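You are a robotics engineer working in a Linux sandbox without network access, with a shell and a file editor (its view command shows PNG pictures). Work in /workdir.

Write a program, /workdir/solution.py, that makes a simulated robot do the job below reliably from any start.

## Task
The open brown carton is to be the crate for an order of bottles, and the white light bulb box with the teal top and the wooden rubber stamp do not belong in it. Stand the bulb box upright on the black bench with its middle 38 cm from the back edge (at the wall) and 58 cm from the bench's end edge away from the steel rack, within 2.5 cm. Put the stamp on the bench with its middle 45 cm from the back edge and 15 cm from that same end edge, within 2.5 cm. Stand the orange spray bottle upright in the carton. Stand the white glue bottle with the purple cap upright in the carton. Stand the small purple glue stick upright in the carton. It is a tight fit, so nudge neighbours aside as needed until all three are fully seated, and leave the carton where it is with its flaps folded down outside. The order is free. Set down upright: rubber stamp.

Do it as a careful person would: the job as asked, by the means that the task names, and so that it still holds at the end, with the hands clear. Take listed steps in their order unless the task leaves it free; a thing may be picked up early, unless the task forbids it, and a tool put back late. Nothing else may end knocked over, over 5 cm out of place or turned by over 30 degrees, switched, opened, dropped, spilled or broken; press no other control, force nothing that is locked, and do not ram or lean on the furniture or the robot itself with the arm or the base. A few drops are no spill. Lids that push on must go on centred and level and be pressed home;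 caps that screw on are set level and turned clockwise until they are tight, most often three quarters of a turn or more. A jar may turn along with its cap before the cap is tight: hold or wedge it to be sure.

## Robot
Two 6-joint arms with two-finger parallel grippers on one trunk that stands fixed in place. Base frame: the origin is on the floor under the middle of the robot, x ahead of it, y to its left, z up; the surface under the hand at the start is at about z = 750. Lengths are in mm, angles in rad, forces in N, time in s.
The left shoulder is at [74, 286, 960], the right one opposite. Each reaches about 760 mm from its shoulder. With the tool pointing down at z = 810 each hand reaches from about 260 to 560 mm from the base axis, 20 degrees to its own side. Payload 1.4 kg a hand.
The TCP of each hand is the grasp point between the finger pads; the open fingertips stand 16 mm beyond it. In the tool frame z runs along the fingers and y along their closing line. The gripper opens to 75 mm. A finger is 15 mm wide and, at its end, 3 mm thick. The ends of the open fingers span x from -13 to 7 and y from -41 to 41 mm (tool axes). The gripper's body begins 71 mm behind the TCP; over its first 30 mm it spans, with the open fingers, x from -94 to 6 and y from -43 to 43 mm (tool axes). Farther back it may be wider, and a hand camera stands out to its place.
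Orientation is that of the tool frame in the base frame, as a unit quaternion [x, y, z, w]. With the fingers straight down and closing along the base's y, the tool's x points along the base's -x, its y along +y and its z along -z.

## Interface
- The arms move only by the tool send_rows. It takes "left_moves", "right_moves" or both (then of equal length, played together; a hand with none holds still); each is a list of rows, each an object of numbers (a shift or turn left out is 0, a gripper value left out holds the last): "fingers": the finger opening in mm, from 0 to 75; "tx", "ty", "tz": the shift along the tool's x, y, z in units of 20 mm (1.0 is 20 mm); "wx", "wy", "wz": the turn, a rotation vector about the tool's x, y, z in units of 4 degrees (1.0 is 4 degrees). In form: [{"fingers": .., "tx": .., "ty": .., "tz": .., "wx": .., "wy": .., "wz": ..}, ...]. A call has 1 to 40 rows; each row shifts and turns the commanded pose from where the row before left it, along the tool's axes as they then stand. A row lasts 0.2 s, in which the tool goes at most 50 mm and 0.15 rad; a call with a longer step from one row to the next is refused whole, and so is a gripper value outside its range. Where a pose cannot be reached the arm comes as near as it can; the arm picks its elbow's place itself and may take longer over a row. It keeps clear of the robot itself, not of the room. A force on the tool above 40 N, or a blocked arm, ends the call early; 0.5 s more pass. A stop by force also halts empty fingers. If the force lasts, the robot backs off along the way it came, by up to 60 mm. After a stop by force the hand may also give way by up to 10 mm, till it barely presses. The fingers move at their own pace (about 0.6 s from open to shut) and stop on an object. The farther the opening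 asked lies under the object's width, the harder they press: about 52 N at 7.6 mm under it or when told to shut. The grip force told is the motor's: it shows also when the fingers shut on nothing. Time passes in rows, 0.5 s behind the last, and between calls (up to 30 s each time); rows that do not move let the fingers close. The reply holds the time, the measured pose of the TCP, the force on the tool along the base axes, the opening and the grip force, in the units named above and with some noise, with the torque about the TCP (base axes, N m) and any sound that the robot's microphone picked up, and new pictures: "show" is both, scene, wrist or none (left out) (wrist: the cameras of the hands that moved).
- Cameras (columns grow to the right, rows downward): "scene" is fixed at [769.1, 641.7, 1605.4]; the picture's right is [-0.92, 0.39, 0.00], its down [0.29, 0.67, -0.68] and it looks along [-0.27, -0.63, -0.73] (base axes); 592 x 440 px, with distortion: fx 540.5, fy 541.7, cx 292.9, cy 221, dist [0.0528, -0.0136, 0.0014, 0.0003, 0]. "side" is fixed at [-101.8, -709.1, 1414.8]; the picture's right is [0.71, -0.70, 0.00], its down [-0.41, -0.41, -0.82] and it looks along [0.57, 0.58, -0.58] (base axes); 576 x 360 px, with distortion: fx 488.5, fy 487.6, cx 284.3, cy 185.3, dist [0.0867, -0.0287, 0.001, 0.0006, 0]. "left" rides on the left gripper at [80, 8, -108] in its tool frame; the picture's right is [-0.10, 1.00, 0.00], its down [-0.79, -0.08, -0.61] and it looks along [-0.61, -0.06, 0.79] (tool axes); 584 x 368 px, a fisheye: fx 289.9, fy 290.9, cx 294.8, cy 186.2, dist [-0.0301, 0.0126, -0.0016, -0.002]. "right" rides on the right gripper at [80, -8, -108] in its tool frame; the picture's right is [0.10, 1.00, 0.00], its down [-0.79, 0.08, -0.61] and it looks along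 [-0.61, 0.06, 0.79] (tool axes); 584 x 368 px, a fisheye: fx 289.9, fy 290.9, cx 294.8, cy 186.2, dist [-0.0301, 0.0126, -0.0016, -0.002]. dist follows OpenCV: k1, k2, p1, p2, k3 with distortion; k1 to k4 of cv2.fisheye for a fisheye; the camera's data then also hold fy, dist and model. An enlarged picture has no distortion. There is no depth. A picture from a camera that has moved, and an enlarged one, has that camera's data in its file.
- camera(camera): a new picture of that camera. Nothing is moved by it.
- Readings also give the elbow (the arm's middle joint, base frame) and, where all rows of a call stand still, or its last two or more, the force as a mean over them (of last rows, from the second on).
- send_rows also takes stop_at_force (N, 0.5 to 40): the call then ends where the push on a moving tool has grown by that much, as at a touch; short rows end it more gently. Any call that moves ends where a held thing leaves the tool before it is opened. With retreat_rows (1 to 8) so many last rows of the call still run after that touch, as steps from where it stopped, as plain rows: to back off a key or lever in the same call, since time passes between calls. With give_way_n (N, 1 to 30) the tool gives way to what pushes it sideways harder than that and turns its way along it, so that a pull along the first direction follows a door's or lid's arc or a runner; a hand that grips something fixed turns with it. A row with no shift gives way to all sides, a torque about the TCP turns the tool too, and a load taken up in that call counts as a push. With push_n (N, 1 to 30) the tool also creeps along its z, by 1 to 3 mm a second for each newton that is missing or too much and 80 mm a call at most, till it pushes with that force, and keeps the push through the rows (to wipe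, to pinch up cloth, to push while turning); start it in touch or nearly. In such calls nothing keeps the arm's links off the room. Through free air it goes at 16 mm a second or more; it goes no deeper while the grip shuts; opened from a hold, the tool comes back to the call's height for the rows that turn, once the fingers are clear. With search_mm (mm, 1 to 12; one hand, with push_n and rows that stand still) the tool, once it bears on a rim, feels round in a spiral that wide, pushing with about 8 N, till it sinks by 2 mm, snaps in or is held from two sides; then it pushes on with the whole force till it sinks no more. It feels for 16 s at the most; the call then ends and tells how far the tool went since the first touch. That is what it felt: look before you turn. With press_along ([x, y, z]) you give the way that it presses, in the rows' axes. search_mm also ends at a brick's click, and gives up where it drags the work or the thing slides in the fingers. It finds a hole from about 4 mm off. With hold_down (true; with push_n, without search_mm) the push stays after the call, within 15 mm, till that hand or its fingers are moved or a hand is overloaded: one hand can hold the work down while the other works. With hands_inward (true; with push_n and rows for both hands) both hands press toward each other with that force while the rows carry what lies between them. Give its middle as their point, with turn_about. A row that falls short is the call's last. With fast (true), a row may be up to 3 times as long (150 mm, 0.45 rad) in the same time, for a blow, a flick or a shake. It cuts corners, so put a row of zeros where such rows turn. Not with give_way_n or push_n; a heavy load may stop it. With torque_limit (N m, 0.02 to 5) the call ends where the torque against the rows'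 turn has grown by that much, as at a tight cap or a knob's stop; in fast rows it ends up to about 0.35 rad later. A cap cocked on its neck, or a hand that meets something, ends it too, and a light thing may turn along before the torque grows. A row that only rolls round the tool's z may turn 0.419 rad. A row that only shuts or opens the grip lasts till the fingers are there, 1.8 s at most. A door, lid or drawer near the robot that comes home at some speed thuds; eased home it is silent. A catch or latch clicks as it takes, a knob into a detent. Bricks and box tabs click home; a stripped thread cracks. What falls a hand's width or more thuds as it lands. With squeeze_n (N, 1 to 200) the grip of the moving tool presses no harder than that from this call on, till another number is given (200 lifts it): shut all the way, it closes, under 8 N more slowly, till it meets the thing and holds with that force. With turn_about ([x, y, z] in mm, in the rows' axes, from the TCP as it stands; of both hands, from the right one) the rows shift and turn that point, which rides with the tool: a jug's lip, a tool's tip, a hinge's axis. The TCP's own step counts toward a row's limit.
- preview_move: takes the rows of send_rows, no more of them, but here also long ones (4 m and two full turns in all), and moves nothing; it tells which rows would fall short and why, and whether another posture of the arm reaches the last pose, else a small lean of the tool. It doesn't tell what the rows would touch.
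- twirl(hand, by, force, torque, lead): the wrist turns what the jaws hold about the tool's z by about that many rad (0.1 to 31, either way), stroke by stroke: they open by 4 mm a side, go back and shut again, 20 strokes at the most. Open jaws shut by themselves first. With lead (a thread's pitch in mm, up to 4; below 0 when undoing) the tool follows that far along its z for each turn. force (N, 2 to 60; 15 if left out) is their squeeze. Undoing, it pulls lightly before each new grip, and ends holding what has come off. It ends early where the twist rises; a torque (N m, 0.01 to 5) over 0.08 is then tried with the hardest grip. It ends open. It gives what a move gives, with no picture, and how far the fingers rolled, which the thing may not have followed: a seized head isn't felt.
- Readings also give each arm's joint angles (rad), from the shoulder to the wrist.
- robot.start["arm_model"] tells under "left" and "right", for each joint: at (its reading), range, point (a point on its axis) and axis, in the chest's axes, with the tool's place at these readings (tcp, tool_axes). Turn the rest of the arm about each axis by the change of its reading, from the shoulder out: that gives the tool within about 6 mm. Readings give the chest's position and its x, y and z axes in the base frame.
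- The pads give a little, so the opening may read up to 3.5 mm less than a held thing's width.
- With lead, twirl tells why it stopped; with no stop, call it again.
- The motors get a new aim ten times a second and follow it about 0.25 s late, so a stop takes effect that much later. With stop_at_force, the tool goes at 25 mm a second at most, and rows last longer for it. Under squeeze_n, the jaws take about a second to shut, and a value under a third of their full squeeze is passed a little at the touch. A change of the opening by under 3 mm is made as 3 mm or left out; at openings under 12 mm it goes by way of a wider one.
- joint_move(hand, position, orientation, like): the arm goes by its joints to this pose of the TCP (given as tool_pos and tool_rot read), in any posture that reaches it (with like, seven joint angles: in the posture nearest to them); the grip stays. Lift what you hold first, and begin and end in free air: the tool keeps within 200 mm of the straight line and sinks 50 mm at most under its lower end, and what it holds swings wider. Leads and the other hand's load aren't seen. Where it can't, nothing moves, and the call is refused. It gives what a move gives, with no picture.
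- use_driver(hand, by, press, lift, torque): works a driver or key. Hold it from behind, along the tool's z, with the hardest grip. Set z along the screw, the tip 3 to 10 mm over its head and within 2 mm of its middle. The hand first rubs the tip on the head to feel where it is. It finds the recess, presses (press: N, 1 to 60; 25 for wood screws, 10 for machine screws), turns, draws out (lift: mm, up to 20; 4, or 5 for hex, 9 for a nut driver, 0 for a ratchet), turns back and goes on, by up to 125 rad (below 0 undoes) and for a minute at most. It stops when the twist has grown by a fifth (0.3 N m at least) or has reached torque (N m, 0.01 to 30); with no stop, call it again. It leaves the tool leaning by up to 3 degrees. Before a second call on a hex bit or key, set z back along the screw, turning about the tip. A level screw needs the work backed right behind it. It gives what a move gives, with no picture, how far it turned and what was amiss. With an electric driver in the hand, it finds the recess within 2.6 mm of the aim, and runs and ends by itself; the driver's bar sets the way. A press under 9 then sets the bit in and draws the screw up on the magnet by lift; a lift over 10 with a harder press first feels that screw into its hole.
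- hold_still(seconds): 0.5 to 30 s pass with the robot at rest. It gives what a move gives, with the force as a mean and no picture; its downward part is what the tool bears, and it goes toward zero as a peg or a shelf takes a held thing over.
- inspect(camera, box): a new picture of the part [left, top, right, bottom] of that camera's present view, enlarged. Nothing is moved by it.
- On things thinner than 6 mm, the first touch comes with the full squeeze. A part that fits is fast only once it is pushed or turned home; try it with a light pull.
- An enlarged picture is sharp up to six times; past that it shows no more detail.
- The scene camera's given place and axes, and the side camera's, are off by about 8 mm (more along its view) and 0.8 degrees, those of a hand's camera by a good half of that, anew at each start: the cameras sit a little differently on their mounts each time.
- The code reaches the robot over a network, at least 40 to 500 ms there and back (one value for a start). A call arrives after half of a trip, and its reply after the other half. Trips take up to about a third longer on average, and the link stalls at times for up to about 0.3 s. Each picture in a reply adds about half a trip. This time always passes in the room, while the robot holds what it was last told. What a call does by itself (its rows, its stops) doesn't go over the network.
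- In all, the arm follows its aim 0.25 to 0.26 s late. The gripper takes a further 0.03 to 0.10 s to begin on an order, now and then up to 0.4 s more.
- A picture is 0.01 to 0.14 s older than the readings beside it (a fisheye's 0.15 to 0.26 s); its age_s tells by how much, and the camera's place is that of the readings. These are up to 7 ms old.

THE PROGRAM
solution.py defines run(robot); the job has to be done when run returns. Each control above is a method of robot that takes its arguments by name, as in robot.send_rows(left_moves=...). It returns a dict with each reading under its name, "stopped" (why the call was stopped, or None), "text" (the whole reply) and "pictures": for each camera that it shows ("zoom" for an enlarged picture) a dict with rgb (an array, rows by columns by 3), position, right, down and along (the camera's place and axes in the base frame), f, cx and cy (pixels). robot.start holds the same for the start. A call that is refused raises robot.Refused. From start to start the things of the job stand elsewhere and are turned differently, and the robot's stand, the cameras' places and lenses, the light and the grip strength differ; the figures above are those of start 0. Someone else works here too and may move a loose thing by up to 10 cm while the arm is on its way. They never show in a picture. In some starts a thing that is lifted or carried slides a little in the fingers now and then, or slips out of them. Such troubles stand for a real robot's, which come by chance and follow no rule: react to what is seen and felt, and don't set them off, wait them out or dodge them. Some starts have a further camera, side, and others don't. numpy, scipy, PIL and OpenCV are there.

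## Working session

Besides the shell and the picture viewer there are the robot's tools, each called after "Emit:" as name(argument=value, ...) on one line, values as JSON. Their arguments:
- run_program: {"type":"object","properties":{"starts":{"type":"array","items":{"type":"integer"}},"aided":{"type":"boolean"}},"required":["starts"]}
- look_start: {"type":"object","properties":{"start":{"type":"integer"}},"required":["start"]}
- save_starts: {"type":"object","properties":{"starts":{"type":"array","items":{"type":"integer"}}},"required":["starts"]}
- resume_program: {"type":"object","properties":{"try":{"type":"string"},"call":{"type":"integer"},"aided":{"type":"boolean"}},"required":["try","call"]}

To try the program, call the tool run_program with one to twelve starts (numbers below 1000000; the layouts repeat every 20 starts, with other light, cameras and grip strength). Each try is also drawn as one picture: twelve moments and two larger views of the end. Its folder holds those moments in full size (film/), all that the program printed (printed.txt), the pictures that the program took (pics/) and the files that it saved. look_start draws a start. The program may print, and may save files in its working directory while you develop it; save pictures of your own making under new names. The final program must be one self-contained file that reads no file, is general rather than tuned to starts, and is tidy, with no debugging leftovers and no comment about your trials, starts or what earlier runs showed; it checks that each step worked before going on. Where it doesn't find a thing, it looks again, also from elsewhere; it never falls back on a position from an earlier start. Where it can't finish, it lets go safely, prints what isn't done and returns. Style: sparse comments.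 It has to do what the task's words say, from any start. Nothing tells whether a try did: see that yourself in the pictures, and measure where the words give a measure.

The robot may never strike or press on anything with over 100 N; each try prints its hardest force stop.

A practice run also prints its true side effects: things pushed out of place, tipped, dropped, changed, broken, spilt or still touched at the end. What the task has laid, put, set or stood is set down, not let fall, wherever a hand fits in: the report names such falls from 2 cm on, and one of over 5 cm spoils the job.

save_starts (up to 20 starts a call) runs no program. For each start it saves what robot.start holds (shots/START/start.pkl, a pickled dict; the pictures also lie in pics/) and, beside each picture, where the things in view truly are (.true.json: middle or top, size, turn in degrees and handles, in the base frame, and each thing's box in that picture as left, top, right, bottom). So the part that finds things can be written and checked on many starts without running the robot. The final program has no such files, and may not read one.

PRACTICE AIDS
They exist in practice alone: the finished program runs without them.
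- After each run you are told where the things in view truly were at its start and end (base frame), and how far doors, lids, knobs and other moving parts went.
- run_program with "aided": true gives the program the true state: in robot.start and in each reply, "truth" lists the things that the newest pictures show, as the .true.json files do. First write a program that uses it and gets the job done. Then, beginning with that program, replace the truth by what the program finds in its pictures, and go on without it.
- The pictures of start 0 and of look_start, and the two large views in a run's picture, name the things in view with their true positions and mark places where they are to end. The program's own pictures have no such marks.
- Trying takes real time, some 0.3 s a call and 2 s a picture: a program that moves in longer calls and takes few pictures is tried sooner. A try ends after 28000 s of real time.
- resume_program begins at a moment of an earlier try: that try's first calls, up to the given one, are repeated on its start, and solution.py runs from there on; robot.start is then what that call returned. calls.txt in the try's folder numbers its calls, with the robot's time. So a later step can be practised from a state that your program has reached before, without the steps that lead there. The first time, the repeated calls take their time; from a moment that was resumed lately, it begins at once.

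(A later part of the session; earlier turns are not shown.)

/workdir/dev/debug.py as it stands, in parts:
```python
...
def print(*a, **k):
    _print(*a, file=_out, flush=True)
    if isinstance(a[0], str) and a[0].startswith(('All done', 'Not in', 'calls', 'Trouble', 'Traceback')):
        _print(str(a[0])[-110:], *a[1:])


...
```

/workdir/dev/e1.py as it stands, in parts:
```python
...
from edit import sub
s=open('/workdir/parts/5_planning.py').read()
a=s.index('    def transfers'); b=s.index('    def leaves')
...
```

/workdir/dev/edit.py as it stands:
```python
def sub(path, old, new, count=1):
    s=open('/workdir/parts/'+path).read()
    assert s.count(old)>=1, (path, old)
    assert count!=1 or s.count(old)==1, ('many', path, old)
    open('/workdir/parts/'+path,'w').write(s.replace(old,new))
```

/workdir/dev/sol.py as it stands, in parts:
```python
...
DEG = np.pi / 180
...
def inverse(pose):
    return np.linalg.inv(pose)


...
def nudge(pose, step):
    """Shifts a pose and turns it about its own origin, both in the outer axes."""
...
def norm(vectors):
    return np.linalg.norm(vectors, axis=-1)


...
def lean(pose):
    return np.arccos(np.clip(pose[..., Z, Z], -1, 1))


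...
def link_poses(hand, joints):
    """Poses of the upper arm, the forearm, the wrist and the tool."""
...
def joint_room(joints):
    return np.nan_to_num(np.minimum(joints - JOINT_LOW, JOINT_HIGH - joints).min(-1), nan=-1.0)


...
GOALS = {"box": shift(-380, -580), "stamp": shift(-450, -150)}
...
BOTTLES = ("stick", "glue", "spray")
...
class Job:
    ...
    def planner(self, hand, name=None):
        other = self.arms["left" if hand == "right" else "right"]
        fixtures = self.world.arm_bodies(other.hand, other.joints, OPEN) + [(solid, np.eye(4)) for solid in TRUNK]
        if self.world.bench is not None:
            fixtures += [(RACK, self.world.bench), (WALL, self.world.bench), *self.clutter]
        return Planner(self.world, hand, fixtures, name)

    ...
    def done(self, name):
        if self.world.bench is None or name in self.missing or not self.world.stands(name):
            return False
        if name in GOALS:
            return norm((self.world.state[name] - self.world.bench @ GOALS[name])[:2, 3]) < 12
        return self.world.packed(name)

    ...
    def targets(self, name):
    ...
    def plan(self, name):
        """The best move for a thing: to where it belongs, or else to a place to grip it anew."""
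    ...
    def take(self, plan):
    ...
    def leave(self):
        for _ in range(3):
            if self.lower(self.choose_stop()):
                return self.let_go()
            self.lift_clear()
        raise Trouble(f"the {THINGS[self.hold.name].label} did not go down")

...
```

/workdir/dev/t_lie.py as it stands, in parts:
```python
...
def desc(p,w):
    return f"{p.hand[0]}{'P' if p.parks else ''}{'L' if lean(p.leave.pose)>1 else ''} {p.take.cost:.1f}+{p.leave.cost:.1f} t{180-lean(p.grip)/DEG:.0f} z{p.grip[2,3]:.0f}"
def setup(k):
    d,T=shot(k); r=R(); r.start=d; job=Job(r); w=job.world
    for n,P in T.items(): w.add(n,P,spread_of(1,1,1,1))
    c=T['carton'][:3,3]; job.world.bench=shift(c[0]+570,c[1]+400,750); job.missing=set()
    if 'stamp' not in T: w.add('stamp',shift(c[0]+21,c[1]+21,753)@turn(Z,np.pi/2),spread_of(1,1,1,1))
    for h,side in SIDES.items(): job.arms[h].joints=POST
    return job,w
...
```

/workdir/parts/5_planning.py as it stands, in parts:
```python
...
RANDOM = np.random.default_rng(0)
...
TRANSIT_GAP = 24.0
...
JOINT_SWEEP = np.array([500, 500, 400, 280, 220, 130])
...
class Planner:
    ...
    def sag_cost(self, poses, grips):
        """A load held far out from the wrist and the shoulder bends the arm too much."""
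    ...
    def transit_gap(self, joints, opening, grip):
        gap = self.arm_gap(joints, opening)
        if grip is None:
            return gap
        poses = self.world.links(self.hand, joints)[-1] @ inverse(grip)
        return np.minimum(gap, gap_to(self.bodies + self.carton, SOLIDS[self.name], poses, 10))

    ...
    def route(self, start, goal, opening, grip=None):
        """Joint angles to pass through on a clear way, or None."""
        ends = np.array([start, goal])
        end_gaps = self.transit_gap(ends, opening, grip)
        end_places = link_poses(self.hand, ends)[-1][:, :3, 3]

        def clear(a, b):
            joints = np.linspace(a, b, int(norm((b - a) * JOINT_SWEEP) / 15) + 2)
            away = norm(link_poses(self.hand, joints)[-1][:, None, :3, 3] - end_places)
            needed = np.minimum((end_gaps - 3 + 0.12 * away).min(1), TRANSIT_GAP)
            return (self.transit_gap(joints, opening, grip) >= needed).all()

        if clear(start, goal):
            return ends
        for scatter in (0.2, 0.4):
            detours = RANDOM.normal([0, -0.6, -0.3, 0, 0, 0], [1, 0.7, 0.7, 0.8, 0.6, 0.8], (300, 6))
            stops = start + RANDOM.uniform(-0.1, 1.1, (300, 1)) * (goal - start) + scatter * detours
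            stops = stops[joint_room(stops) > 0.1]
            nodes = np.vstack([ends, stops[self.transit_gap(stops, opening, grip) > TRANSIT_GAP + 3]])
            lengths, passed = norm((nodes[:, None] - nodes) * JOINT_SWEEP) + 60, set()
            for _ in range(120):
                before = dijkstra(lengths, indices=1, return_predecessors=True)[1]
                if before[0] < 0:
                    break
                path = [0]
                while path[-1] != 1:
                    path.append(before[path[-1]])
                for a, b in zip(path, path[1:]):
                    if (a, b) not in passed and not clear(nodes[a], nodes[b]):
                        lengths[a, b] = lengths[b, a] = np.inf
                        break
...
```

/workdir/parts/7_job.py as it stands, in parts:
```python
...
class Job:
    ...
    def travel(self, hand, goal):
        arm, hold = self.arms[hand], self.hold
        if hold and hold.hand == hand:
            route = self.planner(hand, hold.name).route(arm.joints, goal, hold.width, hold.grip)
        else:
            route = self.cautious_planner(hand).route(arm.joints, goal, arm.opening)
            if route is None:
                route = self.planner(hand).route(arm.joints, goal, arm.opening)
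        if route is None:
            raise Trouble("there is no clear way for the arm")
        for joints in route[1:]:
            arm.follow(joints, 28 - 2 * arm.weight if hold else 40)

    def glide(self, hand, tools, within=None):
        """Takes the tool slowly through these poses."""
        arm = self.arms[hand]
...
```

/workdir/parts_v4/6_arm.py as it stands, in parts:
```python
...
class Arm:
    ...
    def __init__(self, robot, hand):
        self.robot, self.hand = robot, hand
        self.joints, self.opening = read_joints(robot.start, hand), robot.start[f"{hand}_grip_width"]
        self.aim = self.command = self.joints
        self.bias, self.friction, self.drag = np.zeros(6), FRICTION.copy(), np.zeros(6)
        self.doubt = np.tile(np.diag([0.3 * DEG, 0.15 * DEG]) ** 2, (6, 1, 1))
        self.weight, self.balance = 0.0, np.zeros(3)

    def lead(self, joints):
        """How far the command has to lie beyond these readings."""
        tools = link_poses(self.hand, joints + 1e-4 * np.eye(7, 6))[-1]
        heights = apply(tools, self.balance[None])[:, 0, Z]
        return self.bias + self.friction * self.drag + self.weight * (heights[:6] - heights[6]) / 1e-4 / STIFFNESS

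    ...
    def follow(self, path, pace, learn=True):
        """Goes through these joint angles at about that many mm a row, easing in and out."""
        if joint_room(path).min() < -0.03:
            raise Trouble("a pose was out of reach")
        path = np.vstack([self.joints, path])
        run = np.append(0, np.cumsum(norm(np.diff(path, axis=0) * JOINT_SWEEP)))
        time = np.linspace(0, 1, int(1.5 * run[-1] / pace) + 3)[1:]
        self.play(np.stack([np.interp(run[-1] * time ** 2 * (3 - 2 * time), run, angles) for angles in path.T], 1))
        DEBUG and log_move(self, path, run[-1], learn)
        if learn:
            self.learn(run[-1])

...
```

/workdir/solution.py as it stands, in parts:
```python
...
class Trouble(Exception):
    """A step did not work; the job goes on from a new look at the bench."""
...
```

```bash
cd /workdir && export OMP_NUM_THREADS=1 OPENBLAS_NUM_THREADS=1 && python - <<'E'
import sys; sys.path.insert(0,'dev')
from edit import sub
sub('5_planning.py','''        end_places = link_poses(self.hand, ends)[-1][:, :3, 3]

        def clear(a, b):
            joints = np.linspace(a, b, int(norm((b - a) * JOINT_SWEEP) / 15) + 2)
            away = norm(link_poses(self.hand, joints)[-1][:, None, :3, 3] - end_places)
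            needed = np.minimum((end_gaps - 3 + 0.12 * away).min(1), TRANSIT_GAP)
            return (self.transit_gap(joints, opening, grip) >= needed).all()

        if clear(start, goal):
            return ends
        for scatter in (0.2, 0.4):
            detours = RANDOM.normal([0, -0.6, -0.3, 0, 0, 0], [1, 0.7, 0.7, 0.8, 0.6, 0.8], (300, 6))
            stops = start + RANDOM.uniform(-0.1, 1.1, (300, 1)) * (goal - start) + scatter * detours
            stops = stops[joint_room(stops) > 0.1]
''','''        end_places = link_poses(self.hand, ends)[-1][:, :3, 3]

        def sag(joints):
            tools = link_poses(self.hand, joints)[-1]
            return np.zeros(len(joints)) if grip is None else self.sag_cost(tools @ inverse(grip), grip)

        def clear(a, b):
            joints = np.linspace(a, b, int(norm((b - a) * JOINT_SWEEP) / 15) + 2)
            away = norm(link_poses(self.hand, joints)[-1][:, None, :3, 3] - end_places)
            needed = np.minimum((end_gaps - 3 + 0.12 * away).min(1), TRANSIT_GAP)
            return (self.transit_gap(joints, opening, grip) >= needed).all()

        if clear(start, goal):
            return ends
        for scatter, most_sag in ((0.2, 1), (0.3, 1.5), (0.4, 3)):
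            detours = RANDOM.normal([0, -0.6, -0.3, 0.4, 0, 0], [1, 0.7, 0.7, 0.8, 0.6, 0.8], (400, 6))
            stops = start + RANDOM.uniform(-0.1, 1.1, (400, 1)) * (goal - start) + scatter * detours
            stops = stops[(joint_room(stops) > 0.1) & (sag(stops) < most_sag * max(sag(ends).max(), 0.7))]
''')
E
./build.sh lib; cat > dev/t_spray.py <<'E'
from util import *
from t_lie import setup, desc
import t_lie
for k in map(int,sys.argv[1:]):
    job,w=setup(k)
    for n in GOALS: w.state[n]=job.world.bench@GOALS[n]
    for n in BOTTLES[:2]:
        P,cost=job.targets(n); w.state[n]=P[cost.argmin()]
    out=[]
    for i in range(3):
        if job.done('spray'): break
        p=job.plan('spray'); pl=job.planner(p.hand,'spray')
        a=w.joints(p.hand,nudge(p.take.pose,p.take.laden[-1])@p.grip); b=w.joints(p.hand,nudge(p.leave.pose,p.leave.laden[-1])@p.grip)
        rs=[]
        for _ in range(3):
            r=pl.route(a,b,p.width,p.grip)
            if r is None: rs.append('X'); continue
            q=np.vstack([np.linspace(x,y,8) for x,y in zip(r,r[1:])]); P=link_poses(p.hand,q)[-1]@inverse(p.grip)
            s=42*pl.sag_cost(P,p.grip)**(1/6)
            rs.append(f"n{len(r)} sag {s[0]:.0f}/{s.max():.0f}/{s[-1]:.0f} lean {lean(P).max()/DEG:.0f}")
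        out.append(desc(p,w)+' ('+'; '.join(rs)+')'); w.state['spray']=p.leave.pose; job.moves['spray']+=1
    print(k,' | '.join(out),flush=True)
E
cd dev; (timeout 560 python t_spray.py 4 6 0 1 2 3 5 7 8 9 > /tmp/a.txt & timeout 560 python t_spray.py 10 11 12 13 14 15 16 17 18 19 > /tmp/b.txt; wait); cat /tmp/a.txt /tmp/b.txt
```

```text
4 r 5.0+2.6 t65 z209 (n3 sag 53/53/38 lean 10; n3 sag 53/53/38 lean 7; n3 sag 53/53/38 lean 12)
6 r 7.8+2.8 t75 z209 (n3 sag 57/57/36 lean 11; n3 sag 57/57/36 lean 9; n3 sag 57/57/36 lean 12)
0 r 0.9+2.0 t45 z209 (n3 sag 32/32/17 lean 14; n3 sag 32/32/17 lean 2; n3 sag 32/32/17 lean 9)
1 l 0.4+2.1 t45 z209 (n3 sag 10/24/24 lean 3; n3 sag 10/24/24 lean 12; n3 sag 10/25/24 lean 6)
2 l 0.4+2.5 t45 z209 (n3 sag 19/38/26 lean 20; n3 sag 19/26/26 lean 14; n3 sag 19/26/26 lean 9)
3 l 0.4+2.6 t40 z209 (n3 sag 10/25/25 lean 6; n3 sag 10/25/25 lean 8; n3 sag 10/25/25 lean 10)
5 r 0.7+1.9 t40 z209 (n3 sag 32/32/21 lean 15; n3 sag 32/32/21 lean 6; n3 sag 32/32/21 lean 7)
7 l 0.3+3.5 t30 z209 (n3 sag 10/27/24 lean 15; n3 sag 10/24/24 lean 10; n3 sag 10/24/24 lean 10)
8 l 0.4+2.0 t40 z209 (n3 sag 19/25/25 lean 9; n3 sag 19/30/25 lean 12; n3 sag 19/25/25 lean 6)
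9 l 0.5+3.2 t45 z209 (n3 sag 22/38/38 lean 11; n3 sag 22/38/38 lean 10; n3 sag 22/38/38 lean 7)
10 r 1.0+1.8 t45 z209 (n3 sag 36/36/19 lean 9; n3 sag 36/36/19 lean 11; n3 sag 36/36/19 lean 11)
11 l 0.3+1.9 t35 z209 (n3 sag 14/23/18 lean 10; n3 sag 14/27/18 lean 14; n3 sag 14/25/18 lean 14)
12 r 1.1+2.0 t45 z209 (n3 sag 37/37/20 lean 7; n3 sag 37/37/20 lean 8; n3 sag 37/37/20 lean 6)
13 l 0.6+3.1 t50 z209 (n3 sag 22/39/39 lean 15; n3 sag 22/39/39 lean 8; n3 sag 22/39/39 lean 14)
14 l 0.3+2.3 t40 z209 (n3 sag 9/24/24 lean 8; n3 sag 9/24/24 lean 11; n3 sag 9/24/24 lean 9)
15 l 0.5+1.9 t45 z209 (n3 sag 9/23/23 lean 7; n3 sag 9/23/23 lean 5; n3 sag 9/23/23 lean 8)
16 l 0.5+2.5 t45 z209 (n3 sag 10/34/34 lean 7; n3 sag 10/34/34 lean 6; n3 sag 10/34/34 lean 7)
17 l 0.3+2.5 t35 z209 (n3 sag 11/24/21 lean 11; n3 sag 11/24/21 lean 13; n3 sag 11/25/21 lean 11)
18 l 1.2+2.6 t50 z209 (n3 sag 14/36/36 lean 28; n3 sag 14/36/36 lean 26; n3 sag 14/36/36 lean 21)
19 l 0.4+2.5 t45 z209 (n3 sag 23/36/35 lean 12; n3 sag 23/35/35 lean 10; n3 sag 23/39/35 lean 15)
```

```bash
cd /workdir && python - <<'E'
import sys; sys.path.insert(0,'dev')
from edit import sub
sub('6_arm.py','''        self.aim = self.command = self.joints
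        self.bias,''','''        self.aim = self.command = self.joints
        self.adrift = False
        self.bias,''')
sub('6_arm.py','''            self.drag = np.zeros(6)
            self.aim, self.command = self.joints, self.joints + self.lead(self.joints)
            raise Trouble(reply["stopped"] or "a pose was out of reach")
''','''            self.drag = np.zeros(6)
            self.anchor(adrift=True)
            raise Trouble(reply["stopped"] or "a pose was out of reach")

    def anchor(self, adrift=False):
        """Reckons the command from the readings, as a stop has changed it. That is exact only in free air."""
        self.aim, self.command, self.adrift = self.joints, self.joints + self.lead(self.joints), adrift
''')
sub('6_arm.py','''        if learn:
''','''        if learn and not self.adrift:
''')
sub('7_job.py','''            arm.follow(joints, 28 - 2 * arm.weight if hold else 40)
''','''            arm.follow(joints, 28 - 2 * arm.weight if hold else 40)
        if arm.adrift:
            arm.anchor()
''')
E
./build.sh && grep -c DEBUG solution.py; grep -n "log_move\|truth" solution.py; awk 'length > 120' solution.py; python -c "import ast;ast.parse(open('solution.py').read())"; export OMP_NUM_THREADS=1 OPENBLAS_NUM_THREADS=1; cd dev; (timeout 560 python t_plan.py 0 1 2 3 4 5 6 7 8 9 > /tmp/a.txt & timeout 560 python t_plan.py 10 11 12 13 14 15 16 17 18 19 > /tmp/b.txt; wait); cat /tmp/a.txt /tmp/b.txt | sed 's/ t[0-9]* z[0-9]*//g; s/ \[[-0-9,]*\]//g'
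```

```text
0
0 box r 5.3+0.8 r23 | stamp l 1.9+0.9 r23 | stick r 0.4+2.6 r23 | glue r 0.3+1.6 r33 | spray r 0.9+2.3 r23  15
1 box r 5.4+1.4 r23 | stamp l 1.9+0.9 r23 | stick l 0.8+2.9 r23 | glue r 0.4+1.4 r23 | spray l 0.4+2.2 r23  13
2 box rP 5.8+4.3 r23 | stamp l 1.8+0.9 r33 | box r 0.9+0.7 r22 | stick rP 0.5+6.1 r22 | stick l 0.9+2.9 r23 | glue r 0.5+1.5 r23 | spray l 0.4+2.1 r23  21
3 box r 5.4+0.8 r23 | stamp l 2.1+0.9 r23 | stick r 0.7+4.2 r23 | glue r 0.5+1.7 r23 | spray l 0.4+2.3 r23  10
4 box r 6.7+1.3 r23 | stamp l 1.8+0.9 r33 | stick l 2.2+3.3 r33 | glue r 0.3+1.6 r23 | spray r 5.0+2.7 r23  15
5 box r 5.2+0.7 r23 | stamp l 1.9+1.4 r33 | stick r 0.4+2.7 r23 | glue r 0.3+1.8 r33 | spray r 0.7+1.8 r23  11
6 box rP 5.3+4.2 r23 | stamp l 1.8+0.9 r23 | box r 0.8+0.8 r22 | stick rP 0.4+6.5 r22 | stick l 1.0+2.1 r23 | glue r 0.4+1.7 r33 | spray r 7.8+3.5 r23  17
7 box rP 5.8+4.3 r23 | stamp l 1.8+0.9 r23 | box r 0.9+0.8 r22 | stick rP 0.6+6.5 r22 | stick l 0.5+3.1 r23 | glue l 0.5+1.9 r23 | spray l 0.3+1.9 r23  18
8 box rP 5.5+4.2 r23 | stamp l 1.8+0.9 r23 | box r 0.8+0.8 r22 | stick rP 0.4+5.9 r23 | stick l 0.6+2.5 r23 | glue r 0.5+1.8 r23 | spray l 0.4+2.3 r23  17
9 box rP 5.3+9.5 r23 | stamp l 9.0+1.2 r33 | box r 1.3+11.1 r23 | stick rP 2.8+6.4 r22 | stick r 0.5+2.9 r23 | glue r 0.4+1.7 r23 | spray l 0.5+3.1 r23  22
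10 box r 5.2+0.7 r23 | stamp l 2.0+0.9 r33 | stick r 0.4+3.4 r23 | glue r 0.4+1.9 r23 | spray r 1.0+2.2 r23  20
11 box r 5.2+0.8 r23 | stamp l 1.8+0.9 r33 | stick r 0.4+3.3 r23 | glue r 0.4+1.6 r23 | spray l 0.3+2.3 r23  17
12 box r 5.3+0.7 r23 | stamp l 1.9+0.9 r23 | stick r 0.9+2.6 r33 | glue r 0.3+1.7 r23 | spray r 1.1+2.2 r23  11
13 box r 7.9+0.8 r23 | stamp l 3.3+1.5 r23 | stick r 0.4+3.0 r23 | glue r 0.4+1.8 r22 | spray l 0.5+3.0 r23  10
14 box r 5.4+0.8 r23 | stamp l 1.8+0.9 r23 | stick l 0.9+2.3 r23 | glue l 0.6+1.6 r23 | spray l 0.4+2.1 r23  12
15 box r 4.8+0.7 r23 | stamp l 1.9+0.9 r33 | stick r 0.4+2.2 r23 | glue r 0.4+1.6 r23 | spray l 0.4+2.4 r23  14
16 box r 5.3+0.7 r23 | stamp l 2.0+0.9 r23 | stick r 0.5+2.6 r23 | glue r 0.4+1.5 r23 | spray l 0.5+2.6 r23  11
17 box r 5.4+1.4 r23 | stamp l 1.8+0.9 r33 | stick r 0.5+3.6 r23 | glue r 0.5+1.7 r33 | spray l 0.4+2.0 r23  11
18 box rP 5.3+4.7 r23 | stamp lP 2.1+4.3 r23 | box r 0.9+0.7 r23 | stamp l 0.7+0.7 r22 | stick rP 0.4+6.4 r23 | stick l 0.4+9.0 r33 | glue r 0.4+1.9 r23 | spray l 1.0+2.5 r23  31
19 box rP 5.6+4.6 r23 | stamp lP 1.9+4.5 r23 | box r 0.9+0.8 r23 | stamp l 0.7+0.7 r22 | stick rP 0.3+6.4 r22 | stick l 0.8+2.8 r23 | glue r 0.4+1.9 r23 | spray l 0.4+2.5 r23  22
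```

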